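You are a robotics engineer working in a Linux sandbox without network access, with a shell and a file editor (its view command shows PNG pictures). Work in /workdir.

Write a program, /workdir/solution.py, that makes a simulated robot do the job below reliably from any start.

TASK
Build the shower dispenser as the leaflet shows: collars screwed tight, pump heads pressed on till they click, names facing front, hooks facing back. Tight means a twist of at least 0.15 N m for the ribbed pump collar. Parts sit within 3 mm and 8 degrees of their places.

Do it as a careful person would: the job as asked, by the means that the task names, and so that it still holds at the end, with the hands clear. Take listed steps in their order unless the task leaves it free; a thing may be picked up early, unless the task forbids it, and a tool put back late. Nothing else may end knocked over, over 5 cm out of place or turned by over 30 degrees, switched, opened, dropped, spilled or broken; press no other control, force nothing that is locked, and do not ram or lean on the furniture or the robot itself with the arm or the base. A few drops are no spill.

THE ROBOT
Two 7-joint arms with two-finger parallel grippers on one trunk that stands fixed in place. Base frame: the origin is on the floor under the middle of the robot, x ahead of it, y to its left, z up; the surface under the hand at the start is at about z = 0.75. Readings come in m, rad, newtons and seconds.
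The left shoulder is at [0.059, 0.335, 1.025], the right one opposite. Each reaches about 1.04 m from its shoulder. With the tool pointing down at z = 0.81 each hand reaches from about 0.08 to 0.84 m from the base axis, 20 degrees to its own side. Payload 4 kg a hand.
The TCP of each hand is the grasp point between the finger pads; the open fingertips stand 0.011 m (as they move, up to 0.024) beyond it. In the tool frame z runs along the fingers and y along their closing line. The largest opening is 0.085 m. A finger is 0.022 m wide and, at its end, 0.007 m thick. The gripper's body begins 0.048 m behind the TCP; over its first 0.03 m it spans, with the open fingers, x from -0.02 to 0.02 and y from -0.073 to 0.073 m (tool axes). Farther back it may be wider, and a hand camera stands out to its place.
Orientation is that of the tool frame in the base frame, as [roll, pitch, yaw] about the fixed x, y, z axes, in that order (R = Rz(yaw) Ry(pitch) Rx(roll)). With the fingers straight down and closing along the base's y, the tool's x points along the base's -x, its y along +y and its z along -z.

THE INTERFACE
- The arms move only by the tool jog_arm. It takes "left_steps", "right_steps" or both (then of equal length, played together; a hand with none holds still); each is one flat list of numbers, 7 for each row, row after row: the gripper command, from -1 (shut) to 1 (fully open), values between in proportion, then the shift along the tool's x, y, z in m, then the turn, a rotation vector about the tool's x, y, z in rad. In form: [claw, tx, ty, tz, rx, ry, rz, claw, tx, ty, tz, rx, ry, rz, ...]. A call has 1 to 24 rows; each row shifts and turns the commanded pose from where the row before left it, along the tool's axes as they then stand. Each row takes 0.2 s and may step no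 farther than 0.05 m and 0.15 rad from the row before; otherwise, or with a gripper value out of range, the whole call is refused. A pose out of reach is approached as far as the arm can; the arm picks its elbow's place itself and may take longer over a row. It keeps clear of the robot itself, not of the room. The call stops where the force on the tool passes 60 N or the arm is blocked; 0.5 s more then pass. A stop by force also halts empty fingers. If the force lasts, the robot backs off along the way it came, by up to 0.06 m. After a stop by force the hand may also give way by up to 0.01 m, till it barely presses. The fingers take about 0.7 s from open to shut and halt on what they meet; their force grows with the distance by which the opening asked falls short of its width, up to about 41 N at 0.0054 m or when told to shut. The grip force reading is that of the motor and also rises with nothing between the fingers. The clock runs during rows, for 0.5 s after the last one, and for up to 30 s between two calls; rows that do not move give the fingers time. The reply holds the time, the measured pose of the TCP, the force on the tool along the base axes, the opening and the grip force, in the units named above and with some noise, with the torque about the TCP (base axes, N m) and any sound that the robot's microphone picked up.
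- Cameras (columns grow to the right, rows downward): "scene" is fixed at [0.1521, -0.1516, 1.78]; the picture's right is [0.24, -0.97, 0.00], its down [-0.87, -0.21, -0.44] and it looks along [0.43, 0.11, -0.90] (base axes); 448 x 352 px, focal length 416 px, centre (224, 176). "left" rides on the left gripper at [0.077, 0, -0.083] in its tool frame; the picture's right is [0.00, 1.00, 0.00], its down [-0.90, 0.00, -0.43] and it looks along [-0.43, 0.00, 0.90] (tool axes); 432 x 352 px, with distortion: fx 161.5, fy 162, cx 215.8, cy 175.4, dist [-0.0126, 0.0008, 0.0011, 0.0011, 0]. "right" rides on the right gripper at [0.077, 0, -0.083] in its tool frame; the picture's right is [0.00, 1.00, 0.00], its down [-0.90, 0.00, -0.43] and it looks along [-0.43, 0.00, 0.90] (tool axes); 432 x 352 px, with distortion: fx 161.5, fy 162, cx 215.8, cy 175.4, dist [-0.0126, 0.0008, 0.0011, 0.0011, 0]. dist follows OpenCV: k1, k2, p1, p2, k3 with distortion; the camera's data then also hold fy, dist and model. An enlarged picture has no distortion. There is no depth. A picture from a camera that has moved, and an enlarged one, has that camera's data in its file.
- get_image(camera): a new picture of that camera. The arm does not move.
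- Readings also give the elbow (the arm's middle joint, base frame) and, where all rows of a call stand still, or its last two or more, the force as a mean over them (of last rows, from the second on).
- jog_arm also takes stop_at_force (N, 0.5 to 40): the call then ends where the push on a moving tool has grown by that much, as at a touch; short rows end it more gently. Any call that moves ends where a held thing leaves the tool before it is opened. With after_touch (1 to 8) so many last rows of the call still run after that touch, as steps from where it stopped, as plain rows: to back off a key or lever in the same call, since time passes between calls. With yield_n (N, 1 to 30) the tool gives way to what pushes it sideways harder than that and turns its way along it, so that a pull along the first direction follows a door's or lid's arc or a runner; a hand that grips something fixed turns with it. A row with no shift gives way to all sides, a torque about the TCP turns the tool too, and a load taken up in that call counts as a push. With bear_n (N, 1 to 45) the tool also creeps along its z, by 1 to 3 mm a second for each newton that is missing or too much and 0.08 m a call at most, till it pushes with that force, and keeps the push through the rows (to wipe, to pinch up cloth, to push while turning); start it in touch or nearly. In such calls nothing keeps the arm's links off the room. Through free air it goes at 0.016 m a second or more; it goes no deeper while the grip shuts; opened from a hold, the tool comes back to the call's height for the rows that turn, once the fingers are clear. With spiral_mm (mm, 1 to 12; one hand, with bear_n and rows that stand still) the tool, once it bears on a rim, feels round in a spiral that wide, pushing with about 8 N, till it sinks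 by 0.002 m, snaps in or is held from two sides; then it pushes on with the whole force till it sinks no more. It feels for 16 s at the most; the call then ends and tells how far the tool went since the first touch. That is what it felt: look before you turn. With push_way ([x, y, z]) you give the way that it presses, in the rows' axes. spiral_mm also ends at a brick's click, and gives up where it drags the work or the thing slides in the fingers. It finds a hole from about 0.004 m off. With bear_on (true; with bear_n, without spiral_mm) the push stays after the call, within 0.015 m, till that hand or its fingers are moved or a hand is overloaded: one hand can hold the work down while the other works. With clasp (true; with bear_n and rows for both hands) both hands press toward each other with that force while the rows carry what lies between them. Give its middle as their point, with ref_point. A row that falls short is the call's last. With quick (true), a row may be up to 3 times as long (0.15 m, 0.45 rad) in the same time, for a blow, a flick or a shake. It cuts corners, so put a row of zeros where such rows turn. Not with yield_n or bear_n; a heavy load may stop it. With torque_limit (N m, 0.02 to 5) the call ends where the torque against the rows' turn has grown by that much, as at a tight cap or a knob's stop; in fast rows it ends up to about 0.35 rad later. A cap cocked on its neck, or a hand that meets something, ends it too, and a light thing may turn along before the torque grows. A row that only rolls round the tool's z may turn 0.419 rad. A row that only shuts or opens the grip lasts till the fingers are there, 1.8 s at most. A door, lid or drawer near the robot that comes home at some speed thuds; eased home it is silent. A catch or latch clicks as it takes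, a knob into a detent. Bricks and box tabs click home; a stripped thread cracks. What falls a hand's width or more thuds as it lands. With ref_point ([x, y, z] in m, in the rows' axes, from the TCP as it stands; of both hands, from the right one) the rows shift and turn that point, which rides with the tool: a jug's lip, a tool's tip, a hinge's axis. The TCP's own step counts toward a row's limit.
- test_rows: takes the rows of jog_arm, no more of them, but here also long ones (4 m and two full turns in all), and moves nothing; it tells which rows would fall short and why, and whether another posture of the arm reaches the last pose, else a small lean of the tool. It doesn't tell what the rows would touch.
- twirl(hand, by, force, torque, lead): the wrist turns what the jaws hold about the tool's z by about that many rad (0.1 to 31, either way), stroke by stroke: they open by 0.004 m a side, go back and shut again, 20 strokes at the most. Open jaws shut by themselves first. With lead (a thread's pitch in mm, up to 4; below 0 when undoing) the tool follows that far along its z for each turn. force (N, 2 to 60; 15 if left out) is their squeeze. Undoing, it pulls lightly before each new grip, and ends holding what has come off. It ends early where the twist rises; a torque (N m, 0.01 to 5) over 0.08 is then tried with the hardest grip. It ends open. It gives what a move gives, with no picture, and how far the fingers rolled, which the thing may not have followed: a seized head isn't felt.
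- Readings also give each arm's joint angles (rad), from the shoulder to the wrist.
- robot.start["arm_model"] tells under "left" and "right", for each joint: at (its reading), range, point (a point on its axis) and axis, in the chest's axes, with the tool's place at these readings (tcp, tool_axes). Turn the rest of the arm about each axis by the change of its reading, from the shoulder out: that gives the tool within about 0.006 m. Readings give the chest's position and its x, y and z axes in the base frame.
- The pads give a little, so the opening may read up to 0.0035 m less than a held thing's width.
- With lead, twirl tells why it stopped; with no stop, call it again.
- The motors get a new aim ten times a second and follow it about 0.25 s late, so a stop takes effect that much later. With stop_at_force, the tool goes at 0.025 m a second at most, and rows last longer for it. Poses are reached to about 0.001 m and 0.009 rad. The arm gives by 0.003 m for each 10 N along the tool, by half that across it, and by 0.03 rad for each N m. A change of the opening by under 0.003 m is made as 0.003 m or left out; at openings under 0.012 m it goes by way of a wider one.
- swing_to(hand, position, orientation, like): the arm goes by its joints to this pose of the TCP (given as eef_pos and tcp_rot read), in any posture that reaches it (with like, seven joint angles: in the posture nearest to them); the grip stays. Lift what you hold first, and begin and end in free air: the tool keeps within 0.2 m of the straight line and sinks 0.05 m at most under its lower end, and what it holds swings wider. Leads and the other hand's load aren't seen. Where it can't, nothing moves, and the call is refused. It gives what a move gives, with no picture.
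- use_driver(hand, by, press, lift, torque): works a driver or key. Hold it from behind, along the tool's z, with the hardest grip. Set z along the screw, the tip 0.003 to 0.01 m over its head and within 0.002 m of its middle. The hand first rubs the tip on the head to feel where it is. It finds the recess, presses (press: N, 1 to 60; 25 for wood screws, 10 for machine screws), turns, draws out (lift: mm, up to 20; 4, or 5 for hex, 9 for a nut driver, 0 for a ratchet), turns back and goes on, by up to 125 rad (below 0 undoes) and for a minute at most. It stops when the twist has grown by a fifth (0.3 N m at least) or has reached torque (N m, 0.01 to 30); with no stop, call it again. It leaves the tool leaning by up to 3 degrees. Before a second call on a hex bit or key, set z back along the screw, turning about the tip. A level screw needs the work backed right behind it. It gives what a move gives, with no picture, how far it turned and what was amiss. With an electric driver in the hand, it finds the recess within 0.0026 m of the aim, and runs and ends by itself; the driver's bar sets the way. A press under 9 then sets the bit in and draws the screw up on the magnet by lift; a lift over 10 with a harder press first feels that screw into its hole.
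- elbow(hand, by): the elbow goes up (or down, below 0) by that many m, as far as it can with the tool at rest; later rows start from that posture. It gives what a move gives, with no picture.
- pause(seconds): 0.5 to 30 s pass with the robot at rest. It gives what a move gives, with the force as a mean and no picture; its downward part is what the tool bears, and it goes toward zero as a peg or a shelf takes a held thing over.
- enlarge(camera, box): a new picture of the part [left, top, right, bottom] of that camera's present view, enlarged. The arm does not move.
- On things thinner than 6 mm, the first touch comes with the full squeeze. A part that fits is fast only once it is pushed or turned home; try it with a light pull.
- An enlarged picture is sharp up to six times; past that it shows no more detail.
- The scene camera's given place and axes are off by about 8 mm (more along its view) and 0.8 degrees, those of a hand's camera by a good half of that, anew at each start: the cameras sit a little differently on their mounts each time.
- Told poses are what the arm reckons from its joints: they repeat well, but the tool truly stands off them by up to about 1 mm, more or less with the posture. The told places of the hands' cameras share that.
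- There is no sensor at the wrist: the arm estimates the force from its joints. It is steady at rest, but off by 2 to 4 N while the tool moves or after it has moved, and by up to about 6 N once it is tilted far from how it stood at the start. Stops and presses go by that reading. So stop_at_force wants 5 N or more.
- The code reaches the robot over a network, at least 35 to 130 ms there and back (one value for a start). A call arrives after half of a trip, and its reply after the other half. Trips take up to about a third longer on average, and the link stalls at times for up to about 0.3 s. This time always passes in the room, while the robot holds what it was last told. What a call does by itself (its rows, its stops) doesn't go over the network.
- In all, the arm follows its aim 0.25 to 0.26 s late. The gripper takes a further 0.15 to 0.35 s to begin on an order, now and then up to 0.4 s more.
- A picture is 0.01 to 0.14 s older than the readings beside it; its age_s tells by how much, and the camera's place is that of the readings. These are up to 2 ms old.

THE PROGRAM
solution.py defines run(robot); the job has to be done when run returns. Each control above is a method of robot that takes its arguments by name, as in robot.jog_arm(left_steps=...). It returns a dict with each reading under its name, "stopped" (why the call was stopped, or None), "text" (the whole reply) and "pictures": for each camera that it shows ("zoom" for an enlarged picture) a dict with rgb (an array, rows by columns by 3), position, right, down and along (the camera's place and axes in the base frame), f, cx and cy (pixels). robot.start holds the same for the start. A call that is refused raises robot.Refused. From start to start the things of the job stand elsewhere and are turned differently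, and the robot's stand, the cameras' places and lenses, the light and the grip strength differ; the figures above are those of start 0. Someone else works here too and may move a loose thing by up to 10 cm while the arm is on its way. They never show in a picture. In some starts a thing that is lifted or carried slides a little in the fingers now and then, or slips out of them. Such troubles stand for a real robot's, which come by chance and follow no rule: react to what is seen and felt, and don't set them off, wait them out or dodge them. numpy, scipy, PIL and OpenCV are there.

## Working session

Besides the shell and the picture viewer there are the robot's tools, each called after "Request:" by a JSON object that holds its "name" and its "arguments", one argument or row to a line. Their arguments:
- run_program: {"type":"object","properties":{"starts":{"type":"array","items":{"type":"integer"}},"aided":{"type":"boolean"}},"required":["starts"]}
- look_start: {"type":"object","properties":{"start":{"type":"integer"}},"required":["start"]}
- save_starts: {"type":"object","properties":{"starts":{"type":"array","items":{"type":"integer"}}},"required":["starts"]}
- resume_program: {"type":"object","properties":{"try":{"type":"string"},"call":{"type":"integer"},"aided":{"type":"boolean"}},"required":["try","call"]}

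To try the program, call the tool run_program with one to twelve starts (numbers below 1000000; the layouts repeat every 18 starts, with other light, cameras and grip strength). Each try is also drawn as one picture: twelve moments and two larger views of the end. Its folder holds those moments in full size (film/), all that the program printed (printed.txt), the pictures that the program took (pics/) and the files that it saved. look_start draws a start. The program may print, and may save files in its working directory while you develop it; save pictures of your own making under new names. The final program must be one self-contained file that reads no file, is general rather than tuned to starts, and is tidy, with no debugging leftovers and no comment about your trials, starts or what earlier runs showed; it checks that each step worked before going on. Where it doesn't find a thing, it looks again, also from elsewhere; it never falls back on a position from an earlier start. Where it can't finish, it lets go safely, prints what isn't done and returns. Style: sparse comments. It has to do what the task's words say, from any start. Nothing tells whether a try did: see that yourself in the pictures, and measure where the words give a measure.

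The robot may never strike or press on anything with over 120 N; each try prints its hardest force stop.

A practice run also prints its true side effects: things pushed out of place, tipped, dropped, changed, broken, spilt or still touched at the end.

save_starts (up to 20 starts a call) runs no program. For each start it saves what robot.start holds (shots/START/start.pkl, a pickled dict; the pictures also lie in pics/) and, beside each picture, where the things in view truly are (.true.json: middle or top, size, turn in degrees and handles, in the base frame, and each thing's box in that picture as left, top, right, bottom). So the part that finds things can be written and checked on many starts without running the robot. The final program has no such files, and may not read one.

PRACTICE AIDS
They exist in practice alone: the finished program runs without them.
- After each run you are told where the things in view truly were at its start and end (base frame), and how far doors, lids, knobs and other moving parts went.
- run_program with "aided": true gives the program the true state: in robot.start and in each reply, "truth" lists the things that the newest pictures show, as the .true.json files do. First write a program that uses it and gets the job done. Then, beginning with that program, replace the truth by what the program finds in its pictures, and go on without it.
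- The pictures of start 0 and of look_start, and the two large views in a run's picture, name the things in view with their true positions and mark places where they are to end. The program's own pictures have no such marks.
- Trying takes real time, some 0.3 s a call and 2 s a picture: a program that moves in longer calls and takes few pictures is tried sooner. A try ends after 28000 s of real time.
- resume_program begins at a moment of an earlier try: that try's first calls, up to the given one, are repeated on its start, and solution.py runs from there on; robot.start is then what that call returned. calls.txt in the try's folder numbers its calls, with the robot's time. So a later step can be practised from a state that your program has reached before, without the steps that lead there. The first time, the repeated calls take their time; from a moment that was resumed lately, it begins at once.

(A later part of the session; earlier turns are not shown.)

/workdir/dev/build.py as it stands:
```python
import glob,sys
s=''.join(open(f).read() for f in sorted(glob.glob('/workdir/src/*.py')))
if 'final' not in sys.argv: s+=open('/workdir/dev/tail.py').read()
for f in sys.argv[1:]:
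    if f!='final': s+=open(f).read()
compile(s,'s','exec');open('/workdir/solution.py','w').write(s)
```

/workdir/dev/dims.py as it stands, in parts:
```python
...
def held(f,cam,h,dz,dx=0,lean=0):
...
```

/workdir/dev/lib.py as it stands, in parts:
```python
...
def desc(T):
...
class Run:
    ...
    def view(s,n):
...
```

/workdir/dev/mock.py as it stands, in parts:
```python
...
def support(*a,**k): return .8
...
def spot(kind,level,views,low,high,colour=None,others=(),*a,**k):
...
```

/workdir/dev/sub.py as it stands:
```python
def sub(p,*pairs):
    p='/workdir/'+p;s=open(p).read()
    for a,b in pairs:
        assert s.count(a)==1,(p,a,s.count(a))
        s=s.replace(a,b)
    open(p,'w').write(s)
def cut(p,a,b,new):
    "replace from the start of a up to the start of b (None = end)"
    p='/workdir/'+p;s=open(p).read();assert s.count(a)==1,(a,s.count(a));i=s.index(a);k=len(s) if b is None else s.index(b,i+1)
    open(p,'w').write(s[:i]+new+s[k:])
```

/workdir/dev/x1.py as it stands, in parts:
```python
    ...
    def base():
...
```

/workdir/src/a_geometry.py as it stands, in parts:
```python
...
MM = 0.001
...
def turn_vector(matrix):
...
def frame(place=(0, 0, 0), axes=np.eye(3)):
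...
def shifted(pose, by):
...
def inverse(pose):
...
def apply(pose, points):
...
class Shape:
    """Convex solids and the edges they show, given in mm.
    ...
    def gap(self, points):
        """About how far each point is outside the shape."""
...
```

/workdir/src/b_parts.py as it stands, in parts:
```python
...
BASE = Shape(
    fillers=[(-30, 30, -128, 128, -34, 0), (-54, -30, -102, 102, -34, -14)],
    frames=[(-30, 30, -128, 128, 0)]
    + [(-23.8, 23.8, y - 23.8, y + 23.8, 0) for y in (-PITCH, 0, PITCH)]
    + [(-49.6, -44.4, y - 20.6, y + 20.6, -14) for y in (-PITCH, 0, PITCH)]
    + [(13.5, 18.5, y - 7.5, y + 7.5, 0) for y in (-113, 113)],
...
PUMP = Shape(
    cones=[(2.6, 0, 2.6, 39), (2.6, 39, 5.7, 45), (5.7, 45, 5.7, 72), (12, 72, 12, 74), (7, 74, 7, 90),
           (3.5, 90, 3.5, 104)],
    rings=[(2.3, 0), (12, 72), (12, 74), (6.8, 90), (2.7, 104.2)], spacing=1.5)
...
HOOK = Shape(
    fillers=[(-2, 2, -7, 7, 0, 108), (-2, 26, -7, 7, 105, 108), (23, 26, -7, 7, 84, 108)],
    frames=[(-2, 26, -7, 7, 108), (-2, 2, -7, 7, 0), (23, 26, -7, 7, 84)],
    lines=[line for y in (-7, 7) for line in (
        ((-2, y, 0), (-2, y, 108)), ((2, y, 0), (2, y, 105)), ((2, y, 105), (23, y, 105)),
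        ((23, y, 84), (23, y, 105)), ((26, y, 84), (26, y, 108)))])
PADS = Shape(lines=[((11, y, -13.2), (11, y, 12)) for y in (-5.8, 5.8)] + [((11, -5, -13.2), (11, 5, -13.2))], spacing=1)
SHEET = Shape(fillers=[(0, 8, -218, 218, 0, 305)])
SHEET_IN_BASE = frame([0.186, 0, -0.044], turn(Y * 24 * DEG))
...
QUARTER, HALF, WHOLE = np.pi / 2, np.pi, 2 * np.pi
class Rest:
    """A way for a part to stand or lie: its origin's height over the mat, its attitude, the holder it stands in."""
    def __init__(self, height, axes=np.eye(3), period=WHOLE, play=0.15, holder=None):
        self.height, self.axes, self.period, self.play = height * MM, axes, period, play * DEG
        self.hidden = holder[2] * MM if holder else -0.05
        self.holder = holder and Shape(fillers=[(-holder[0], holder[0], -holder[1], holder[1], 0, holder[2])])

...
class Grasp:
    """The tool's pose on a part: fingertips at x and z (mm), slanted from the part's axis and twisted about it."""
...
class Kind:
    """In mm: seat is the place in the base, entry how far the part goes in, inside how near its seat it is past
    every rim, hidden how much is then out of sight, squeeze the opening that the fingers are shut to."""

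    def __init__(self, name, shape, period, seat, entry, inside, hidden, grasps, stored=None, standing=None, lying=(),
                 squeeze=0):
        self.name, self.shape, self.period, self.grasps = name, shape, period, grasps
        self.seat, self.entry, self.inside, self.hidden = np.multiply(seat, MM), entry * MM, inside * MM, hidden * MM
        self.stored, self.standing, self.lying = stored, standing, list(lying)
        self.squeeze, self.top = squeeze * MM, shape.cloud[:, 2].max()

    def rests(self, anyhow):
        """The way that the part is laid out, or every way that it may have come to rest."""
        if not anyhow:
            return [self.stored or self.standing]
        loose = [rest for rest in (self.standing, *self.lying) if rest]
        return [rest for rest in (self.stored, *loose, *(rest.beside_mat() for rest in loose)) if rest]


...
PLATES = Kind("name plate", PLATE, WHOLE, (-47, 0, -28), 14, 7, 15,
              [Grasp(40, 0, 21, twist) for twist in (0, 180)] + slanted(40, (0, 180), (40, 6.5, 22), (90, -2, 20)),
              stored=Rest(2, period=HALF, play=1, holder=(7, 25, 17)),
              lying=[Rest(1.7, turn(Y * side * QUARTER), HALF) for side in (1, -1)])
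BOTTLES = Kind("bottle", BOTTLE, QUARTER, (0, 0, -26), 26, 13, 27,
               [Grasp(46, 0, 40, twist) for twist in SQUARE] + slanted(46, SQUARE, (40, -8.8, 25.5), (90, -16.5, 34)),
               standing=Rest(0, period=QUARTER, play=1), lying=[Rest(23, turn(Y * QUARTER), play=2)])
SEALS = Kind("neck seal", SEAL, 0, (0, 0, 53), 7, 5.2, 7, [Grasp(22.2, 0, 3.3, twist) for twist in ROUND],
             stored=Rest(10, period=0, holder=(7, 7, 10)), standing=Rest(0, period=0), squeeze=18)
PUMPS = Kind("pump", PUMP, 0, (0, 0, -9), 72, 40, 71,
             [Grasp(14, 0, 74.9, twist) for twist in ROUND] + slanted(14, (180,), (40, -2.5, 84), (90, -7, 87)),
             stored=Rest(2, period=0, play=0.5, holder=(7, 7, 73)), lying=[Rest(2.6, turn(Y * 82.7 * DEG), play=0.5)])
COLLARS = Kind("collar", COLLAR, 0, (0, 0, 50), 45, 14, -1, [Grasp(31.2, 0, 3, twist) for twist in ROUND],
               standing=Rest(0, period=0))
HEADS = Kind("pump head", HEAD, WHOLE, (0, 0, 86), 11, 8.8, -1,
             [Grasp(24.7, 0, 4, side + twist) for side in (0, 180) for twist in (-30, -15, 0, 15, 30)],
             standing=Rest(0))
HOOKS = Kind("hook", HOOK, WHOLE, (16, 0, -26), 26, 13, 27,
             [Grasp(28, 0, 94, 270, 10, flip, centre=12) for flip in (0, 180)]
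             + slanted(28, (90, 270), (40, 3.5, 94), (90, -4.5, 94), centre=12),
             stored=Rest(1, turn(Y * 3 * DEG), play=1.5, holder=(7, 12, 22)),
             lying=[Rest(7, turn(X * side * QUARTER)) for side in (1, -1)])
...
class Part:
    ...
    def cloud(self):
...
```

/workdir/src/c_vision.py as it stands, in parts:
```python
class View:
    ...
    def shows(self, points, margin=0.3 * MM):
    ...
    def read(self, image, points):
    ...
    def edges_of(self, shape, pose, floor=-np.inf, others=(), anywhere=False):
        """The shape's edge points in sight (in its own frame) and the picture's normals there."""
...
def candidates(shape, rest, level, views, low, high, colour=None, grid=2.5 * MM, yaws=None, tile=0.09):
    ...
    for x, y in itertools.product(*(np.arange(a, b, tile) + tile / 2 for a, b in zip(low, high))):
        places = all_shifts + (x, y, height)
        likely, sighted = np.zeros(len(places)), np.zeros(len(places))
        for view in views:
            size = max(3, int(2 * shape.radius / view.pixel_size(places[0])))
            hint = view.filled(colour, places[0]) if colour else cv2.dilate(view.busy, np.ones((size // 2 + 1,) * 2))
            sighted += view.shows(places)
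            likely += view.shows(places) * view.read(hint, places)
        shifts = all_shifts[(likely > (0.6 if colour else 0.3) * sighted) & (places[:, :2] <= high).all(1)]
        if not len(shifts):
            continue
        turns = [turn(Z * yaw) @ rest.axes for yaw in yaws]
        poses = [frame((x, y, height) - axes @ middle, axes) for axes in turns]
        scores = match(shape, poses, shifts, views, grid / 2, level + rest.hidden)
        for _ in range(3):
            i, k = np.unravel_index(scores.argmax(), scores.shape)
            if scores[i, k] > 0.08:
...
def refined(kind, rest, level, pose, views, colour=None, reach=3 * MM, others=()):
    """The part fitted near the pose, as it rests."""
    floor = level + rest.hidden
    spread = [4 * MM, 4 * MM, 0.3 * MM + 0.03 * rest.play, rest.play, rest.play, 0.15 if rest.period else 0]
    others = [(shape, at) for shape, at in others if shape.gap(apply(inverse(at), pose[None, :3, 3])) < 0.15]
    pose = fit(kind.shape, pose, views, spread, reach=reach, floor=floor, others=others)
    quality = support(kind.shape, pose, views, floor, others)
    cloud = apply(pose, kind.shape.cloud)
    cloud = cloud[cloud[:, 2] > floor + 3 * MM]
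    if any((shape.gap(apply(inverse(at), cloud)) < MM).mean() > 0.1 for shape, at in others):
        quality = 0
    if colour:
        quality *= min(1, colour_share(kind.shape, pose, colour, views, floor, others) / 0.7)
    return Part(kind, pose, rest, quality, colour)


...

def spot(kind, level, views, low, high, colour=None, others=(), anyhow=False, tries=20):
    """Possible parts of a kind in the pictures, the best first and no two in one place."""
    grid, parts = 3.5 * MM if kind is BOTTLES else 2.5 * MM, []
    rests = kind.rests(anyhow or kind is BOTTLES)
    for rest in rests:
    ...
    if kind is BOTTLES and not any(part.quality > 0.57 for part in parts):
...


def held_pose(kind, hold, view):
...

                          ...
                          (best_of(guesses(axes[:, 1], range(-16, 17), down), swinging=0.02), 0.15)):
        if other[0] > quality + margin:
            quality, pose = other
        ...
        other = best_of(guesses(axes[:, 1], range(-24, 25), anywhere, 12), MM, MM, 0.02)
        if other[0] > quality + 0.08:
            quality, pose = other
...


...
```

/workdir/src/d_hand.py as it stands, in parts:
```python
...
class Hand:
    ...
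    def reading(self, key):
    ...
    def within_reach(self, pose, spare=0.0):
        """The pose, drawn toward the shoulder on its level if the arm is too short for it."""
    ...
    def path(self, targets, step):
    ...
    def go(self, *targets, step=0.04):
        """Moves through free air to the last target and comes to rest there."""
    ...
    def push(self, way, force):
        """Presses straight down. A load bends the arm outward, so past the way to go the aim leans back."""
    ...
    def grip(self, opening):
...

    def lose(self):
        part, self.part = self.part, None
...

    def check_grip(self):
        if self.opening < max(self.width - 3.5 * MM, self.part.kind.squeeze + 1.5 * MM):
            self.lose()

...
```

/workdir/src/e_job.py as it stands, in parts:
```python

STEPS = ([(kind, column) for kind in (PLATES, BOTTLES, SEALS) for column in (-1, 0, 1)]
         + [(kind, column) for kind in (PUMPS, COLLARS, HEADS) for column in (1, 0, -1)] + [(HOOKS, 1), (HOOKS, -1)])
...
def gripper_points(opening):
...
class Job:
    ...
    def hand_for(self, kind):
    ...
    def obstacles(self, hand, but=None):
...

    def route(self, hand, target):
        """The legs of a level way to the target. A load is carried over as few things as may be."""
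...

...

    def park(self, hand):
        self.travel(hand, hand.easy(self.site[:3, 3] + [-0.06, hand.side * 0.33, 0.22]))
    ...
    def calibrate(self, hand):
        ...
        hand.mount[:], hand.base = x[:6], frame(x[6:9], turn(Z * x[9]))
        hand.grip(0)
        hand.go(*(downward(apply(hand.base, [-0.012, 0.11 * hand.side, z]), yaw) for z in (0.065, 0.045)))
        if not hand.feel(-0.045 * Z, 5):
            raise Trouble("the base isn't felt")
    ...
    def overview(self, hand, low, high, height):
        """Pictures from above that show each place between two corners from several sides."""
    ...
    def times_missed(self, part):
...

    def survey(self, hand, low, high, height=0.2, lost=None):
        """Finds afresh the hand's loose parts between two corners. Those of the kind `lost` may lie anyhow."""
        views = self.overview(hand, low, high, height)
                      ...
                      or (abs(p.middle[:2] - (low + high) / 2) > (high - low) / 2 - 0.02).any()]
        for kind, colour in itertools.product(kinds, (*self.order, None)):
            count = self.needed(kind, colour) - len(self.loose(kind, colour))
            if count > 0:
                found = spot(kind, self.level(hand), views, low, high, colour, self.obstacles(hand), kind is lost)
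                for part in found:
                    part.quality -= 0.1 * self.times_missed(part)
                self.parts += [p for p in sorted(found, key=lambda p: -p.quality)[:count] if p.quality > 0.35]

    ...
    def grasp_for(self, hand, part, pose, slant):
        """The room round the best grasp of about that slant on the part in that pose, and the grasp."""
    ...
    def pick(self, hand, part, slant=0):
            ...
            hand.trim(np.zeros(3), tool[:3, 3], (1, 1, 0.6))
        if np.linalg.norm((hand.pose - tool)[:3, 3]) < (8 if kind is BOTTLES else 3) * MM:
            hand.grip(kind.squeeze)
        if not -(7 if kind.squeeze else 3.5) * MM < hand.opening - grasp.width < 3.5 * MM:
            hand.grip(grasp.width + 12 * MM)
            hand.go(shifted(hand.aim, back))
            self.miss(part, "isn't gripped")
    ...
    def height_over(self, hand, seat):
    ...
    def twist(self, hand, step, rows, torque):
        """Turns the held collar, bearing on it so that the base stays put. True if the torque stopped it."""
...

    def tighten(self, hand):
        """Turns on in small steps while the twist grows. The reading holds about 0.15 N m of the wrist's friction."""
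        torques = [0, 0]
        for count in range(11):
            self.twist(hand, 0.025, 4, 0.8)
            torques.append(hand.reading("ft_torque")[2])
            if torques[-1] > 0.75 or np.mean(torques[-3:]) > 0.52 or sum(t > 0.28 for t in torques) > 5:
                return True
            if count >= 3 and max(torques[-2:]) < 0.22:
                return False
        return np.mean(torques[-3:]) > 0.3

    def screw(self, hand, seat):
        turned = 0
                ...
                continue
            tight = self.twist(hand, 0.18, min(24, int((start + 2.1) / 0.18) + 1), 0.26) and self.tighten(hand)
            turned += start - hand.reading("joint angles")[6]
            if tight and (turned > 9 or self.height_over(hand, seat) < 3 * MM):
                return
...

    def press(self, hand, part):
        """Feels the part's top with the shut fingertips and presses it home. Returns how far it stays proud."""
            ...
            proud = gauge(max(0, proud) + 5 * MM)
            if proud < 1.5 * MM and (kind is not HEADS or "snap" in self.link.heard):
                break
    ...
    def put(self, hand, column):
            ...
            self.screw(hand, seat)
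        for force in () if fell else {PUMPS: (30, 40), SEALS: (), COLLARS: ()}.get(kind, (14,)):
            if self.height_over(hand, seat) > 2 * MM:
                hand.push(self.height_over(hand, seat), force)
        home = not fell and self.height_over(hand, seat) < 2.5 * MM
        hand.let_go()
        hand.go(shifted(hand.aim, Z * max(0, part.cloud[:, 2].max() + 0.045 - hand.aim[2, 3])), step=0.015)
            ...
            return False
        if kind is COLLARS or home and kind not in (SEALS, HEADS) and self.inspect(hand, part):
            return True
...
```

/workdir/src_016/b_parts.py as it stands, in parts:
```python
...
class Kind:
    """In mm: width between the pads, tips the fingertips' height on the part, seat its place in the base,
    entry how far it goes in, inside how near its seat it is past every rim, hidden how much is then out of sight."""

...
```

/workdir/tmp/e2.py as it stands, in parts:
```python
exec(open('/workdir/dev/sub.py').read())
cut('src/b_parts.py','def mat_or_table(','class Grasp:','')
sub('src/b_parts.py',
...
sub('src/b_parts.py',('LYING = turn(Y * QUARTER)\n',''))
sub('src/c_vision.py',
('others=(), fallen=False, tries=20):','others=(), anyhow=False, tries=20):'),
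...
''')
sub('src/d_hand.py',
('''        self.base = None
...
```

```bash
cd /workdir; cp -r src src_017; cat > tmp/e1.py <<'E'
exec(open('/workdir/dev/sub.py').read())
sub('src/a_geometry.py',
 ('SHEET = Shape(fillers=[(0, 8, -218, 218, 0, 305)])', 'SHEET = Shape(fillers=[(0, 8, -218, 218, 0, 305)], lines=[((0, -218, z), (0, 218, z)) for z in range(0, 306, 30)],\n              spacing=10)')) if 'SHEET = ' in open('/workdir/src/a_geometry.py').read() else print('sheet elsewhere')
sub('src/b_parts.py',
 ('Shape(fillers=[(-holder[0], holder[0], -holder[1], holder[1], 0, holder[2])])','Shape(boxes=[(-holder[0], holder[0], -holder[1], holder[1], 0, holder[2])])'),
 ('''every rim, hidden how much is then out of sight, squeeze the opening that the fingers are shut to."""''','''every rim, hidden how much is then out of sight."""'''),
 ('''standing=None, lying=(),
                 squeeze=0):''','standing=None, lying=()):'),
 ('self.squeeze, self.top = squeeze * MM, shape.cloud[:, 2].max()','self.top = shape.cloud[:, 2].max()'),
 ('Grasp(22.2, 0, 3.3, twist)','Grasp(23.5, 0, 3.3, twist)'),
 ('standing=Rest(0, period=0), squeeze=18)','standing=Rest(0, period=0))'))
sub('src/c_vision.py',
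 ('(likely > (0.6 if colour else 0.3) * sighted)','(likely > (0.45 if colour else 0.3) * sighted)'),
 ('''        if other[0] > quality + margin:''','''        if other[0] > max(0.42, quality + margin):'''),
 ('''        if other[0] > quality + 0.08:''','''        if other[0] > max(0.42, quality + 0.08):'''),
 ('''    if colour:
        quality *= min(1, colour_share''','''    if rest.holder and any(shape is BASE and shape.gap(apply(inverse(at), pose[None, :3, 3])) < 0.01
                           for shape, at in others):
        quality = 0
    if len(views) > 1 and sum(view.shows(apply(pose, kind.shape.middle[None]))[0] for view in views) < 2:
        quality *= 0.75
    if colour:
        quality *= min(1, colour_share'''))
sub('src/d_hand.py',
 ('''    def lose(self):''','''    def take(self):
        """Shuts the fingers on something of the expected width, afresh if it squashes. True if it is held."""
        for _ in range(5):
            self.grip(0)
            opening = self.opening
            if abs(opening - self.width) < 3.5 * MM:
                return True
            self.grip(self.width + 12 * MM)
            if not 0.5 * self.width < opening < self.width:
                break
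        return False

    def lose(self):'''),
 ('max(self.width - 3.5 * MM, self.part.kind.squeeze + 1.5 * MM)','0.6 * self.width'))
cut('src/e_job.py','    def route(self, hand, target):','    def park(self, hand):','''    def skyline(self, hand):
        """A function that tells how high things stand within 2 cm of given points."""
        def cells(points):
            return tuple(np.clip((points[:, :2] + (0, 1)) / (5 * MM), 0, 399).astype(int).T)

        things = np.vstack([apply(at, shape.cloud) for shape, at in self.obstacles(hand)])
        heights = np.full((400, 400), self.level(hand) + (0 if hand.part else 0.134))
        np.maximum.at(heights, cells(things), things[:, 2])
        heights = cv2.dilate(heights, cv2.getStructuringElement(cv2.MORPH_ELLIPSE, (9, 9)))
        return lambda points: heights[cells(points)]

    def travel(self, hand, target):
        """Across, over whatever stands near the way. A load goes low, beside things and away from the table's edge."""
        start, middle, level, skyline = hand.aim, hand.base[0, 3], self.level(hand), self.skyline(hand)
        load = apply(hand.hold, hand.part.kind.shape.cloud) if hand.part else np.zeros((1, 3))
        points, step = np.vstack([gripper_points(hand.opening), load]), 0.025 if hand.part else 0.04
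        turning = np.linalg.norm(turn_vector(start[:3, :3].T @ target[:3, :3])) > 0.6
        lanes = [np.minimum((start[0, 3], target[0, 3]), middle + 0.14 if turning else np.inf)]
        if hand.part:
            lanes += [(middle + x, middle + x) for x in np.arange(-0.1, 0.13, 0.02)]
        routes = []
        for first, second in lanes:
            bends = [frame([x, pose[1, 3], start[2, 3]], pose[:3, :3])
                     for x, pose in ((first, start), (second, target), (target[0, 3], target))]
            poses = [start] + hand.path(bends, step)
            needs = [(skyline(apply(pose, points)) - points @ pose[2, :3]).max() + 0.018 for pose in poses]
            heights = np.maximum.accumulate(needs + [-1])[1:].clip(min(start[2, 3], target[2, 3]))
            poses = [shifted(pose, (height - pose[2, 3]) * Z) for pose, height in zip(poses, heights)]
            loads = [apply(pose, load) for pose in poses]
            risk = sum(1 + (at[:, 2].min() - level) / 0.04 + 2 * (skyline(at).max() > level + 5 * MM)
                       + 3 * (at[:, 0].mean() < middle - 0.07) for at in loads)
            routes.append((risk, poses))
        poses = min(routes, key=lambda route: route[0])[1]
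        hand.go(*(hand.within_reach(pose, 8 * MM) for pose in (*poses, target)), step=1.2 * step)

''')
cut('src/e_job.py','''        """Finds afresh the hand's loose parts''','''        for kind, colour in itertools.product(kinds''','''        """Checks the hand's loose parts between two corners and seeks the missing. A `lost` kind may lie anyhow."""
        views, level = self.overview(hand, low, high, height), self.level(hand)
        kinds = [k for k in (BOTTLES, PLATES, SEALS, PUMPS, HOOKS, COLLARS, HEADS) if self.hand_for(k) is hand]
        for part in [p for p in self.parts if p.kind in kinds and not p.seated]:
            if (abs(part.middle[:2] - (low + high) / 2) < (high - low) / 2 - 0.02).all():
                again = refined(part.kind, part.rest, level, part.pose, views, part.colour,
                                others=self.obstacles(hand, part))
                part.pose, part.quality = again.pose, again.quality
                if part.quality < (0.48 if part.kind is lost else 0.33):
                    self.parts.remove(part)
''')
sub('src/e_job.py',
 ('spot(kind, self.level(hand), views, low, high','spot(kind, level, views, low, high'),
 ('''        if np.linalg.norm((hand.pose - tool)[:3, 3]) < (8 if kind is BOTTLES else 3) * MM:
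            hand.grip(kind.squeeze)
        if not -(7 if kind.squeeze else 3.5) * MM < hand.opening - grasp.width < 3.5 * MM:
            hand.grip(grasp.width + 12 * MM)
''','''        if np.linalg.norm((hand.pose - tool)[:3, 3]) > (8 if kind is BOTTLES else 3) * MM or not hand.take():
'''),
 ('''                hand.grip(0)
                if abs(hand.opening - hand.width) > 3.5 * MM:
''','''                if not hand.take():
'''),
 ('''        for force in () if fell else {PUMPS: (30, 40), SEALS: (), COLLARS: ()}.get(kind, (14,)):
            if self.height_over(hand, seat) > 2 * MM:
                hand.push(self.height_over(hand, seat), force)
        home = not fell and self.height_over(hand, seat) < 2.5 * MM
''','''        for force in () if fell else {PUMPS: (30, 40), HEADS: (30,), SEALS: (), COLLARS: ()}.get(kind, (14,)):
            if self.height_over(hand, seat) > 2 * MM:
                hand.push(0 if kind is HEADS else self.height_over(hand, seat), force)
        home = not fell and self.is_home(kind, self.height_over(hand, seat))
'''),
 ('home and kind not in (SEALS, HEADS) and','home and kind is not SEALS and'),
 ('''            if proud < 1.5 * MM and (kind is not HEADS or "snap" in self.link.heard):''','''            if self.is_home(kind, proud):'''),
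 ('''    def press(self, hand, part):''','''    def is_home(self, kind, height):
        return height < 2.2 * MM and (kind is not HEADS or "snap" in self.link.heard)

    def press(self, hand, part):'''))
cut('src/e_job.py','    def tighten(self, hand):','    def screw(self, hand, seat):','''    def tighten(self, hand):
        """Turns on in small steps while the twist grows. Returns its reading, which holds about 0.15 N m of friction."""
        torques = [0]
        for count in range(11):
            self.twist(hand, 0.025, 4, 0.8)
            torques.append(hand.reading("ft_torque")[2])
            if np.mean(torques[-2:]) > 0.52 or count >= 3 and max(torques[-2:]) < 0.22:
                break
        return np.mean(torques[-2:])

''')
sub('src/e_job.py',
 ('''            tight = self.twist(hand, 0.18, min(24, int((start + 2.1) / 0.18) + 1), 0.26) and self.tighten(hand)
            turned += start - hand.reading("joint angles")[6]
''','''            torque = self.twist(hand, 0.18, min(24, int((start + 2.1) / 0.18) + 1), 0.26) and self.tighten(hand)
            turned += start - hand.reading("joint angles")[6]
            tight = torque > (0.36 if turned > THREAD else 0.52)
'''),
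 ('STEPS = (','THREAD = 2.55 * WHOLE  # how far a collar turns before it meets its seat\nSTEPS = ('))
E
python3 tmp/e1.py; grep -n "SHEET =" -A2 src/*.py; cat dev/mock.py; cat dev/bench.py
```

```text
sheet elsewhere
src/b_parts.py:38:SHEET = Shape(fillers=[(0, 8, -218, 218, 0, 305)])
src/b_parts.py-39-SHEET_IN_BASE = frame([0.186, 0, -0.044], turn(Y * 24 * DEG))
src/b_parts.py-40-
# kinematic mock: checks control flow, row limits and clearances with vision replaced by the truth
# usage: mock.py LAYOUT[:kindword:seed] ...   (kindword: that kind is dropped once on its way)
exec(open('/workdir/dev/plan_test.py').read())
import copy,warnings;warnings.simplefilter('ignore')
class Mock:
    class Refused(Exception): pass
    def __init__(s,n,drop=None,seed=0):
        s.w=scene(n);s.r=dict(Rob(n).start);s.r.pop('pictures',None);s.start=dict(s.r);s.calls=0;s.pics=0;s.held={};s.worst={};s.where='';s.rows=0
        s.T={h:frame(s.r[h+'_eef_pos'],Rotation.from_euler('xyz',s.r[h+'_tcp_rot']).as_matrix()) for h in('left','right')};s.open={'left':.085,'right':.085};s.spin=0
        s.drop=drop;s.rng=np.random.default_rng(int(seed));s.carry=0;s.skip=s.rng.integers(2);s.homes=[(p.kind,p.pose[:3,3].copy()) for p in s.w.parts if p.rest.holder]
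    def contact(s,h):
        if h in s.held:
            p,hold=s.held[h];P=s.T[h]@hold;b=apply(inverse(s.w.left.base),P[:3,3])
            if abs(b[1])<.125 and abs(b[0])<.06: return b[2]<p.kind.seat[2]+(.008 if p.kind is COLLARS else 0)
            if any(k is p.kind and np.linalg.norm((P[:3,3]-a)[:2])<.004 for k,a in s.homes): return P[2,3]<.76+p.kind.stored.height
            return apply(P,p.kind.shape.cloud)[:,2].min()<.7605
        if s.open[h]<.005:
            tip=s.T[h][:3,3]-Z*.024
            return tip[2]<.794 or any(p.kind.shape.gap(apply(inverse(p.pose),tip[None]))<0 for p in s.w.parts)
    def land(s,p):
        for i in range(999):
            rest=(p.kind.lying or [p.kind.standing]);rest=rest[s.rng.integers(len(rest))];A=turn(Z*s.rng.uniform(0,7))@rest.axes
            P=frame([*(p.middle[:2]+s.rng.normal(0,.02+i*.001,2)-(A@p.kind.shape.middle)[:2]),.76+rest.height],A)
            if s.w.clearance(s.w.left,apply(P,p.kind.shape.cloud),p)>.003: break
        p.pose,p.rest=P,rest;print('  dropped',p,desc(P))
    def jog_arm(s,left_steps=None,right_steps=None,**o):
        h='left' if left_steps else 'right';rows=np.reshape(left_steps or right_steps,(-1,7));s.calls+=1;stop=None;s.r['heard']=''
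        assert len(rows)<=24
        for r in rows:
            s.rows+=1
            assert np.linalg.norm(r[1:4])<=.05 and (np.linalg.norm(r[4:])<=.15 or np.linalg.norm(r[1:6])<1e-6 and abs(r[6])<=.419),r
            want=(r[0]+1)*.0425;T=s.T[h]
            if h in s.held and want>s.open[h]:
                p=s.held.pop(h)[0];s.spin=0 if s.spin>15.7 else s.spin;s.carry=0
                if s.where.startswith('put_down'): print('  put down',p,desc(p.pose),'tool',desc(T))
            if h not in s.held:
                was=s.open[h];s.open[h]=want
                if want<.019 and was>want:
                    for p in s.w.parts:
                        if p.kind.shape.gap(apply(inverse(p.pose),apply(T,[[x,y,z] for z in np.arange(0,.0235,.001) for x in np.arange(-.011,.012,.002) for y in ((0,) if p.kind is not HOOKS else (-.012,0,.012))]))).min()<0: s.held[h]=(p,inverse(T)@p.pose);s.open[h]=p.kind.grasps[0].width
            if 'torque_limit' in o:
                s.spin+=r[6]
                if s.spin>15.7+o['torque_limit']: stop='torque';break
            for k in range(8):
                if 'stop_at_force' in o and np.linalg.norm(r[4:])<1e-6:
                    s.T[h]=shifted(T,T[:3,:3]@r[1:4]*(k+1)/8)
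                    if s.contact(h): stop='touch';s.r['heard']='snap' if o['stop_at_force']>20 else '';break
            if not stop: s.T[h]=T@frame(r[1:4],turn(r[4:]))
            pts=apply(s.T[h],gripper_points(s.open[h]))
            if h in s.held:
                p,hold=s.held[h];p.pose=s.T[h]@hold
                if 'stop_at_force' not in o and 'bear_n' not in o and not s.where.startswith(('lower','pick','screw')): pts=np.vstack([pts,p.cloud])
                s.carry+=s.where.startswith('travel')
                if s.drop and p.kind.name.endswith(s.drop) and s.carry==9:
                    s.carry+=1;s.skip-=1
                    if s.skip<0: s.drop=None;s.land(p);del s.held[h];s.open[h]=want;s.carry=0;stop='it has left the tool'
            H=getattr(s.w,h);key=(s.where,'REACH');s.worst[key]=min(s.worst.get(key,1),.738-np.linalg.norm(s.T[h][:3,3]-.3095*s.T[h][:3,2]-H.shoulder)+.012*s.where.startswith('trav'))
            key=(s.where,'FLOOR');s.worst[key]=min(s.worst.get(key,1),apply(s.T[h],gripper_points(s.open[h]))[:,2].min()-.76)
            for q,(sh,at) in zip([str(p) for p in s.w.parts]+['base','sheet'],s.w.obstacles(s.w.left)):
                if h in s.held and at is s.held[h][0].pose: continue
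                g=sh.gap(apply(inverse(at),pts)).min();key=(s.where,q.split()[-1]);s.worst[key]=min(s.worst.get(key,1),g)
            if stop:break
        for h in s.T:
            s.r[h+'_eef_pos']=s.T[h][:3,3].copy();s.r[h+'_tcp_rot']=Rotation.from_matrix(s.T[h][:3,:3]).as_euler('xyz');s.r[h+'_opening']=s.open[h]
            H=s.w.left if h=='left' else s.w.right;s.r[h+'_joint angles']=[0]*6+[2.5-H.side*H.attitude(s.T[h])[1]]
        s.r['right_ft_torque']=[0,0,.13+max(0,s.spin-15.7)]
        return dict(s.r,stopped=stop,text='')
    def pause(s,seconds): return dict(s.r,stopped=None,text='')
    def enlarge(s,camera,box):
        s.pics+=1;C=s.T[camera]@Hand.CAMERA
        return dict(s.r,pictures=dict(zoom=dict(rgb=np.random.randint(90,110,(88,108,3),np.uint8),position=C[:3,3],right=C[:3,0],down=C[:3,1],along=C[:3,2],f=40,cx=54,cy=44)))
def fit(shape,pose,*a,**k): return M.w.left.base.copy() if shape is BASE else pose
def support(*a,**k): return .8
def colour_share(*a,**k): return 1
def candidates(*a,**k): return [(1,M.w.left.base.copy())]
def held_pose(kind,hold,view): return hold,.8
def spot(kind,level,views,low,high,colour=None,others=(),*a,**k):
    return [copy.copy(p) for p in M.w.parts if p.kind is kind and p.colour==colour and (p.middle[:2]>low).all() and (p.middle[:2]<high).all() and not any(sh is kind.shape and np.linalg.norm((at-p.pose)[:3,3])<.012 for sh,at in others)]
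lettering=lambda *a:(-1,.025)
Job.read_leaflet=lambda s,h:('orange','green','blue')
def tag(n):
    f=getattr(Job,n)
    def w(s,*a,**k):
        old=M.where;p=next((x for x in a if isinstance(x,Part)),a[0].part);M.where=n+' '+(p.kind.name.split()[-1] if p else '')
        try:return f(s,*a,**k)
        finally:M.where=old
    setattr(Job,n,w)
for n in('travel','pick','put','lower_in','screw','press','put_down','calibrate'):tag(n)
for a in sys.argv[1:]:
    a=a.split(':');M=Mock(int(a[0]),*a[1:]);t=time.time();run(M)
    print(a,'calls',M.calls,'rows',M.rows,'pics',M.pics,'%.0fs'%(time.time()-t),{' / '.join(k):round(v*1000) for k,v in M.worst.items() if v<(.012 if k[0].startswith('trav') else .002) and not(k[0].startswith(('press','calib')) and v>-.001)},flush=True)
# bench.py SIDES RUN... : offline first survey against the truth
exec(open('/workdir/dev/lib.py').read())
import time
def bench(d,sides='rl'):
  r=Run(d);txt=open(r.d+'/log.txt').read().split('\n');T=r.log['truth']
  starts=sorted({int(l.split()[0].split('/')[1]) for l in txt if ' spot ' in l})[:2]
  for side,end in zip('rl',starts):
    if side not in sides: continue
    l=[l for l in txt if ' mount [' in l]['rl'.index(side)];b=np.array(l.split('base [')[1].split('|')[0].split(),float)/1000
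    V=[r.view(n) for n in range(end-9,end)];O=[(BASE,frame(b)),(SHEET,frame(b)@SHEET_IN_BASE)];sg=1 if side=='l' else -1
    TT=[t for n in range(end-9,end) for t in (T[n] or [])]
    e=sorted((b[1]+sg*.11,b[1]+sg*.57));lo,hi=(b[0]-.19,e[0]),(b[0]+.27,e[1]);out=d[-2:]
    W=[(PUMPS,None,3),(HOOKS,None,2),(COLLARS,None,3),(HEADS,None,3)] if side=='r' else [(k,c,1) for k in (BOTTLES,PLATES) for c in COLOURS]
    for k,c,n in W:
        t=time.time();F=spot(k,b[2]-.034,V,lo,hi,c,O);O+=[(k.shape,p.pose) for p in F[:n]]
        out+=' | %s%s %.0fs'%(k.name[-5:-3],(c or '')[:1],time.time()-t)
        for p in F[:n]:
            C=[t for t in TT if k.name.split()[-1] in t['name'] and (c or '') in t['name']]
            if C:
                t=min(C,key=lambda t:np.linalg.norm(t['centre']-p.middle));out+=' e%.0f'%(np.linalg.norm(t['centre']-p.middle)*1000)
                if k is BOTTLES: out+=' t%d/%d%s'%(angle_between(p.pose[:3,2],Z)/DEG,t['tilt'],'' if p.rest in [k.standing,*k.lying] else 'A')
            out+=' q%.0f'%(p.quality*100)
        if len(F)>n: out+='>%.0f'%(F[n].quality*100)
    print(out,flush=True)
if __name__=='__main__':
    for d in sys.argv[2:]: bench(d,sys.argv[1])
```

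```bash
cd /workdir; cat > tmp/e2.py <<'E'
exec(open('/workdir/dev/sub.py').read())
sub('src/b_parts.py',('SHEET = Shape(fillers=[(0, 8, -218, 218, 0, 305)])','SHEET = Shape(fillers=[(0, 8, -218, 218, 0, 305)], lines=[((0, -218, z), (0, 218, z)) for z in range(0, 306, 30)],\n              spacing=10)'))
sub('src/e_job.py',('''            torque = self.twist(hand, 0.18, min(24, int((start + 2.1) / 0.18) + 1), 0.26) and self.tighten(hand)
''','''            stopped = self.twist(hand, 0.18, min(24, int((start + 2.1) / 0.18) + 1), 0.26)
            torque = self.tighten(hand) if stopped else 0
'''))
sub('dev/mock.py',("                s.carry+=s.where.startswith('travel')\n","                s.carry+=s.where.startswith('travel')\n                if s.where.startswith('travel'): s.hs.setdefault(p.kind.name.split()[-1],[]).append((p.cloud[:,2].min()-.76,p.middle[0]))\n"),
 ("s.rows=0\n","s.rows=0;s.hs={}\n"),
 ("    print(a,'calls'","    print('  heights',{k:(len(v),int(1000*np.median(np.array(v)[:,0])),int(1000*np.min(np.array(v)[:,1]))) for k,v in M.hs.items()})\n    print(a,'calls'"))
E
python3 tmp/e2.py; python3 dev/build.py; head -5 dev/plan_test.py | cut -c1-200; export OMP_NUM_THREADS=1; (python3 dev/mock.py 0 2 6 8 11 > tmp/m1.txt 2>&1 &) ; python3 dev/mock.py 3 12 14 1 > tmp/m2.txt 2>&1; sleep 45; cat tmp/m1.txt tmp/m2.txt | cut -c1-420
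```

```text
# true layouts for offline checks
exec(open('/workdir/dev/lib.py').read())
import json,time
class Rob:
    def __init__(s,n): s.start=pickle.load(open(f'/workdir/shots/{n}/start.pkl','rb'))
  heights {'plate': (54, 51, 455), 'bottle': (70, 51, 501), 'seal': (78, 28, 533), 'pump': (61, 90, 440), 'collar': (72, 52, 540), 'head': (60, 130, 507), 'hook': (43, 40, 568)}
['0'] calls 373 rows 2900 pics 129 30s {'travel seal / bottle': 8, 'travel seal / base': 12, 'lower_in seal / bottle': 0, 'pick pump / pump': 2, 'put pump / pump': 1}
  heights {'plate': (56, 51, 455), 'bottle': (64, 52, 405), 'seal': (79, 28, 535), 'pump': (61, 90, 440), 'collar': (72, 52, 541), 'head': (60, 130, 507), 'hook': (43, 40, 568)}
['2'] calls 372 rows 2890 pics 129 31s {'lower_in seal / bottle': 0, 'pick pump / pump': 2, 'put pump / pump': 1}
  put down orange bottle 621.0 155.0 758.9 | -0.0 0.0 0.0 tool 616.0 155.0 800.8 | -180.0 40.0 -180.0
  heights {'plate': (55, 51, 455), 'bottle': (91, 26, 521), 'seal': (78, 28, 533), 'pump': (61, 90, 440), 'collar': (72, 52, 540), 'head': (60, 130, 507), 'hook': (43, 40, 568)}
['6'] calls 385 rows 2990 pics 132 36s {'pick bottle / FLOOR': -4, 'travel seal / bottle': 8, 'travel seal / base': 12, 'lower_in seal / bottle': 0, 'pick pump / pump': 2, 'put pump / pump': 1}
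  put down blue bottle 661.0 235.0 758.9 | -0.0 -0.0 -120.0 tool 663.5 239.4 800.8 | 180.0 40.0 60.0
  heights {'plate': (54, 51, 455), 'bottle': (93, 38, 530), 'seal': (78, 28, 533), 'pump': (61, 90, 439), 'collar': (72, 52, 540), 'head': (60, 130, 507), 'hook': (43, 40, 568)}
['8'] calls 385 rows 3017 pics 132 36s {'pick bottle / FLOOR': -4, 'travel seal / bottle': 8, 'travel seal / base': 12, 'lower_in seal / bottle': 0, 'pick pump / pump': 2, 'put pump / pump': 1}
  put down green bottle 661.0 125.0 758.9 | 0.0 -0.0 -180.0 tool 656.0 125.0 800.8 | 180.0 -40.0 0.0
  heights {'plate': (56, 61, 455), 'bottle': (99, 59, 402), 'seal': (77, 28, 535), 'pump': (61, 90, 440), 'collar': (72, 52, 540), 'head': (60, 130, 507), 'hook': (43, 40, 568)}
['11'] calls 385 rows 3005 pics 132 36s {'travel  / bottle': 10, 'travel bottle / sheet': 8, 'lower_in seal / bottle': 0, 'pick pump / pump': 2, 'put pump / pump': 1}
  heights {'plate': (63, 48, 455), 'bottle': (67, 51, 400), 'seal': (80, 28, 535), 'pump': (61, 90, 440), 'collar': (76, 52, 540), 'head': (60, 130, 507), 'hook': (43, 39, 569)}
['3'] calls 374 rows 2911 pics 129 30s {'lower_in seal / bottle': 0, 'pick pump / pump': 2, 'put pump / pump': 1}
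  heights {'plate': (55, 52, 455), 'bottle': (72, 38, 403), 'seal': (78, 28, 535), 'pump': (61, 90, 440), 'collar': (76, 52, 540), 'head': (60, 130, 507), 'hook': (43, 39, 566)}
['12'] calls 380 rows 3041 pics 129 32s {'lower_in seal / bottle': 0, 'pick pump / pump': 2, 'put pump / pump': 1}
  heights {'plate': (56, 51, 455), 'bottle': (69, 38, 412), 'seal': (80, 28, 535), 'pump': (61, 90, 440), 'collar': (76, 52, 541), 'head': (60, 130, 507), 'hook': (43, 39, 569)}
['14'] calls 373 rows 2909 pics 129 34s {'travel  / bottle': 10, 'lower_in seal / bottle': 0, 'pick pump / pump': 2, 'put pump / pump': 1}
  heights {'plate': (54, 51, 455), 'bottle': (68, 38, 540), 'seal': (80, 28, 535), 'pump': (61, 90, 440), 'collar': (76, 52, 541), 'head': (60, 130, 507), 'hook': (43, 40, 568)}
['1'] calls 373 rows 2910 pics 129 34s {'lower_in seal / bottle': 0, 'pick pump / pump': 2, 'put pump / pump': 1}
```

```bash
cd /workdir; export OMP_NUM_THREADS=1; sed -i 's/MORPH_ELLIPSE, (9, 9)))/MORPH_ELLIPSE, (11, 11)))/; s/within 2 cm of given/within 25 mm of given/' src/e_job.py; python3 dev/build.py; (python3 dev/bench.py r 017_start{38,39,41,43,44,50} > tmp/m1.txt 2>&1 &) ; python3 dev/bench.py l 017_start{38,39,41,43,44,50} > tmp/m2.txt 2>&1; sleep 60; cat tmp/m1.txt tmp/m2.txt | cut -c1-300
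```

```text
38 | p 5s e0 q68 e0 q67 e0 q67>26 | h 10s e1 q64 e1 q64>47 | ol 4s e80 q69 e1 q63 e160 q61>27 |  h 16s e1 q68 e80 q65 e160 q61>0
39 | p 5s e1 q69 e1 q66 e1 q65>32 | h 10s e2 q65 e2 q63>58 | ol 4s e79 q68 e159 q62 e1 q60>28 |  h 14s e2 q66 e159 q62 e80 q62>0
41 | p 5s e0 q67 e0 q67 e1 q63>32 | h 10s e1 q62 e1 q60>51 | ol 4s e80 q63 e1 q58 e160 q55>25 |  h 14s e1 q62 e80 q59 e160 q57>0
43 | p 5s e1 q74 e1 q67 e1 q67>26 | h 10s e1 q65 e1 q58>40 | ol 4s e80 q67 e1 q64 e160 q64>28 |  h 14s e1 q67 e80 q65 e160 q62>23
44 | p 5s e0 q69 e0 q67 e1 q65>26 | h 14s e1 q64 e1 q62>46 | ol 5s e1 q70 e80 q69 e160 q65>29 |  h 20s e0 q68 e80 q67 e159 q59>0
50 | p 6s e1 q65 e1 q65 e1 q61>35 | h 13s e1 q64 e1 q57>50 | ol 6s e80 q64 e1 q59 e160 q57>26 |  h 21s e1 q63 e80 q58 e160 q56>0
38 | oto 7s e3 t0/0 q67>4 | otg 7s e2 t0/0 q61>0 | otb 13s e2 t15/16A q63>3 | plo 3s e1 q61>5 | plg 2s e1 q57>3 | plb 2s e1 q61>0
39 | oto 8s e1 t0/0 q66>8 | otg 12s e2 t1/0A q60>23 | otb 8s e1 t0/0 q65>2 | plo 2s e1 q62>4 | plg 2s e1 q57>1 | plb 2s e1 q58>0
41 | oto 9s e2 t0/0 q62>0 | otg 8s e2 t0/0 q59>4 | otb 8s e1 t0/0 q58>3 | plo 3s e1 q56>9 | plg 3s e1 q49>2 | plb 2s e1 q54>0
43 | oto 7s e3 t0/0 q66>1 | otg 7s e3 t0/0 q60>3 | otb 7s e2 t0/0 q64>1 | plo 3s e1 q54>4 | plg 2s e2 q54>0 | plb 2s e1 q56>0
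44 | oto 8s e2 t0/0 q68>4 | otg 9s e2 t0/0 q63>2 | otb 8s e1 t90/90A q63 | plo 3s e1 q61>5 | plg 3s e1 q58>3 | plb 3s e1 q63>0
50 | oto 10s e2 t0/0 q62>4 | otg 9s e3 t0/0 q60>2 | otb 9s e2 t0/0 q62 | plo 4s e1 q51>4 | plg 3s e1 q54>1 | plb 3s e1 q57>0
```

```bash
cd /workdir; export OMP_NUM_THREADS=1; cat > tmp/hk.py <<'E'
exec(open('/workdir/dev/lib.py').read())
for d in sys.argv[1:]:
  r=Run(d);txt=open(r.d+'/log.txt').read().split('\n')
  end=sorted({int(l.split()[0].split('/')[1]) for l in txt if ' spot ' in l})[0]
  l=[l for l in txt if ' mount [' in l][0];b=np.array(l.split('base [')[1].split('|')[0].split(),float)/1000
  V=[r.view(n) for n in range(end-9,end)];O=[(BASE,frame(b)),(SHEET,frame(b)@SHEET_IN_BASE)]
  lo,hi=(b[0]-.19,b[1]-.57),(b[0]+.27,b[1]-.11)
  F=spot(PUMPS,b[2]-.034,V,lo,hi,None,O);O+=[(PUMP,p.pose) for p in F[:3]]
  for p in spot(HOOKS,b[2]-.034,V,lo,hi,None,O)[:4]:
    fl=b[2]-.034+.022
    print(d[-2:],desc(p.pose),'q%.2f'%p.quality,[(len(v.edges_of(HOOK,p.pose,fl)[0]),int(100*support(HOOK,p.pose,[v],fl))) for v in V if len(v.edges_of(HOOK,p.pose,fl)[0])>20])
E
python3 tmp/hk.py 017_start39 017_start41 017_start50 | cut -c1-200
```

```text
39 666.0 -284.1 761.5 | 0.2 2.9 1.2 q0.65 [(120, 64), (121, 76), (207, 56), (170, 71)]
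39 665.7 -203.7 761.0 | 0.2 2.9 -0.4 q0.63 [(120, 74), (126, 60), (191, 66), (208, 55)]
39 395.2 -289.7 761.3 | -1.8 3.1 -179.2 q0.58 [(42, 24), (93, 26), (120, 63)]
39 374.0 -195.5 761.9 | -2.8 3.0 -87.6 q0.43 [(165, 45), (158, 40)]
41 664.9 -284.9 761.7 | 0.1 3.1 1.2 q0.62 [(117, 60), (120, 75), (208, 55), (179, 65)]
41 665.0 -204.8 761.1 | 0.0 3.1 -0.4 q0.60 [(117, 72), (123, 54), (187, 61), (205, 55)]
41 373.2 -193.2 762.7 | -3.3 3.8 -90.3 q0.51 [(159, 50), (207, 51)]
41 394.3 -289.3 761.8 | -1.0 3.0 -179.0 q0.51 [(39, 15), (94, 28), (129, 52)]
50 663.3 -285.4 761.5 | 0.0 3.0 1.6 q0.64 [(111, 60), (114, 77), (207, 57), (172, 67)]
50 663.6 -205.2 760.9 | -0.1 3.0 -0.4 q0.57 [(114, 71), (120, 47), (190, 58), (209, 54)]
50 371.8 -252.3 761.7 | -2.7 3.0 -90.2 q0.50 [(176, 52), (181, 38)]
50 371.9 -205.6 761.9 | 2.6 3.5 89.2 q0.50 [(120, 58), (138, 50)]
```

```bash
cd /workdir; export OMP_NUM_THREADS=1; cat > tmp/e3.py <<'E'
exec(open('/workdir/dev/sub.py').read())
sub('src/c_vision.py',('''    if rest.holder and any(shape is BASE and shape.gap(apply(inverse(at), pose[None, :3, 3])) < 0.01
                           for shape, at in others):
        quality = 0
''',''))
sub('src/e_job.py',('''                for part in found:
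                    part.quality -= 0.1 * self.times_missed(part)
''','''                for part in found:
                    part.quality -= self.doubt(hand, part)
'''),
('''    def survey(self''','''    def doubt(self, hand, part):
        """The straight edges of the base and of the table can pass for a part in its holder."""
        foot = apply(inverse(hand.base), part.pose[None, :3, 3])
        unlikely = part.rest.holder is not None and (BASE.gap(foot)[0] < 0.01 or foot[0, 0] < -0.125)
        return 0.2 * unlikely + 0.1 * self.times_missed(part)

    def survey(self'''))
E
python3 tmp/e3.py; python3 dev/build.py; (python3 dev/mock.py 0 11 2:bottle:1 3:collar:2 > tmp/m1.txt 2>&1 &) ; python3 dev/mock.py 14 6 1:bottle:3 1:seal:1 > tmp/m2.txt 2>&1; sleep 15; cat tmp/m1.txt tmp/m2.txt | grep -v heights | cut -c1-320
```

```text
['0'] calls 372 rows 2897 pics 129 32s {'travel seal / bottle': 11, 'travel seal / base': 11, 'lower_in seal / bottle': 0, 'pick pump / pump': 2, 'put pump / pump': 1}
  put down green bottle 661.0 125.0 758.9 | 0.0 -0.0 -180.0 tool 656.0 125.0 800.8 | 180.0 -40.0 0.0
['11'] calls 383 rows 3002 pics 132 35s {'travel  / bottle': 10, 'travel bottle / sheet': 8, 'lower_in seal / bottle': 0, 'pick pump / pump': 2, 'put pump / pump': 1}
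  dropped blue bottle 486.9 249.7 783.0 | -21.2 90.0 0.0
Looking again, as the blue bottle has slipped out.
Looking again, as the blue bottle isn't gripped.
Looking again, as the blue bottle isn't gripped.
Looking again, as the blue bottle isn't gripped.
Looking again, as the blue bottle isn't gripped.
Looking again, as the blue bottle isn't gripped.
Stopped, as a bottle can't be fitted. Not done: the right bottle, the middle bottle, the left bottle, the right neck seal, the middle neck seal, the left neck seal, the left pump, the middle pump, the right pump, the left collar, the middle collar, the right collar, the left pump head, the middle pump head, the right p
['2', 'bottle', '1'] calls 190 rows 1096 pics 74 9s {'pick bottle / bottle': -10, 'travel bottle / bottle': -7}
  dropped collar 561.7 -183.4 760.0 | 0.0 0.0 119.7
Looking again, as the collar has slipped out.
['3', 'collar', '2'] calls 384 rows 2976 pics 135 27s {'lower_in seal / bottle': 0, 'pick pump / pump': 2, 'put pump / pump': 1}
['14'] calls 372 rows 2904 pics 129 32s {'travel  / bottle': 10, 'lower_in seal / bottle': 0, 'pick pump / pump': 2, 'put pump / pump': 1}
  put down orange bottle 621.0 155.0 758.9 | -0.0 0.0 0.0 tool 616.0 155.0 800.8 | -180.0 40.0 -180.0
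['6'] calls 384 rows 2985 pics 132 35s {'pick bottle / FLOOR': -4, 'travel seal / bottle': 11, 'travel seal / base': 11, 'lower_in seal / bottle': 0, 'pick pump / pump': 2, 'put pump / pump': 1}
  dropped green bottle 653.2 -57.4 783.0 | -95.0 90.0 0.0
Looking again, as the green bottle has slipped out.
  put down green bottle 621.0 255.0 758.9 | -0.0 0.0 0.0 tool 616.0 255.0 800.8 | -180.0 40.0 -180.0
['1', 'bottle', '3'] calls 398 rows 3108 pics 138 29s {'travel bottle / bottle': -17, 'lower_in seal / bottle': 0, 'pick pump / pump': 2, 'put pump / pump': 1}
  dropped neck seal 647.6 54.5 760.0 | 0.0 0.0 21.2
Looking again, as the neck seal has slipped out.
['1', 'seal', '1'] calls 383 rows 2973 pics 135 26s {'lower_in seal / bottle': 0, 'pick pump / pump': 2, 'put pump / pump': 1}
```

```bash
cd /workdir; export OMP_NUM_THREADS=1; sed 's/^for a in sys.argv/exec(open("tmp\/dbg.py").read())\nfor a in sys.argv/' dev/mock.py > tmp/mockd.py; cat > tmp/dbg.py <<'E'
_p=Job.pick
def pk(s,h,p,slant=0):
    r,g=s.grasp_for(h,p,p.pose,slant);print('pick',p,desc(p.pose),slant,'room %.1f'%(r*1000),desc(p.pose@g.pose));return _p(s,h,p,slant)
Job.pick=pk
_t=Hand.take
def tk(s):
    r=_t(s);print('  take',r,s.opening,desc(s.pose));return r
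Hand.take=tk
E
python3 tmp/mockd.py 2:bottle:1 | tail -22 | cut -c1-200
```

```text
pick blue bottle 429.0 364.0 756.0 | 0.0 0.0 139.0 0 room 39.8 429.0 364.0 817.5 | 180.0 0.0 -131.0
  take True 0.046 429.0 364.0 817.5 | -180.0 -0.0 -131.0
  dropped blue bottle 486.9 249.7 783.0 | -21.2 90.0 0.0
Looking again, as the blue bottle has slipped out.
pick blue bottle 486.9 249.7 783.0 | -21.2 90.0 0.0 90 room 14.4 518.6 262.0 788.0 | -180.0 0.0 -158.8
  take False 0.057999999999999996 518.6 262.0 788.0 | -180.0 0.0 -158.8
Looking again, as the blue bottle isn't gripped.
pick blue bottle 486.9 249.7 783.0 | -21.2 90.0 0.0 90 room 14.4 518.6 262.0 788.0 | -180.0 0.0 -158.8
  take False 0.057999999999999996 518.6 262.0 788.0 | -180.0 0.0 -158.8
Looking again, as the blue bottle isn't gripped.
pick blue bottle 486.9 249.7 783.0 | -21.2 90.0 0.0 90 room 14.4 518.6 262.0 788.0 | -180.0 0.0 -158.8
  take False 0.057999999999999996 518.6 262.0 788.0 | 180.0 0.0 -158.8
Looking again, as the blue bottle isn't gripped.
pick blue bottle 486.9 249.7 783.0 | -21.2 90.0 0.0 90 room 14.4 518.6 262.0 788.0 | -180.0 0.0 -158.8
  take False 0.057999999999999996 518.6 262.0 788.0 | -180.0 -0.0 -158.8
Looking again, as the blue bottle isn't gripped.
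pick blue bottle 486.9 249.7 783.0 | -21.2 90.0 0.0 90 room 14.4 518.6 262.0 788.0 | -180.0 0.0 -158.8
  take False 0.057999999999999996 518.6 262.0 788.0 | -180.0 0.0 -158.8
Looking again, as the blue bottle isn't gripped.
Stopped, as a bottle can't be fitted. Not done: the right bottle, the middle bottle, the left bottle, the right neck seal, the middle neck seal, the left neck seal, the left pump, the middle pump, the
  heights {'plate': (56, 51, 455), 'bottle': (9, 18, 429)}
['2', 'bottle', '1'] calls 190 rows 1096 pics 74 8s {'pick bottle / bottle': -10, 'travel bottle / bottle': -7}
```

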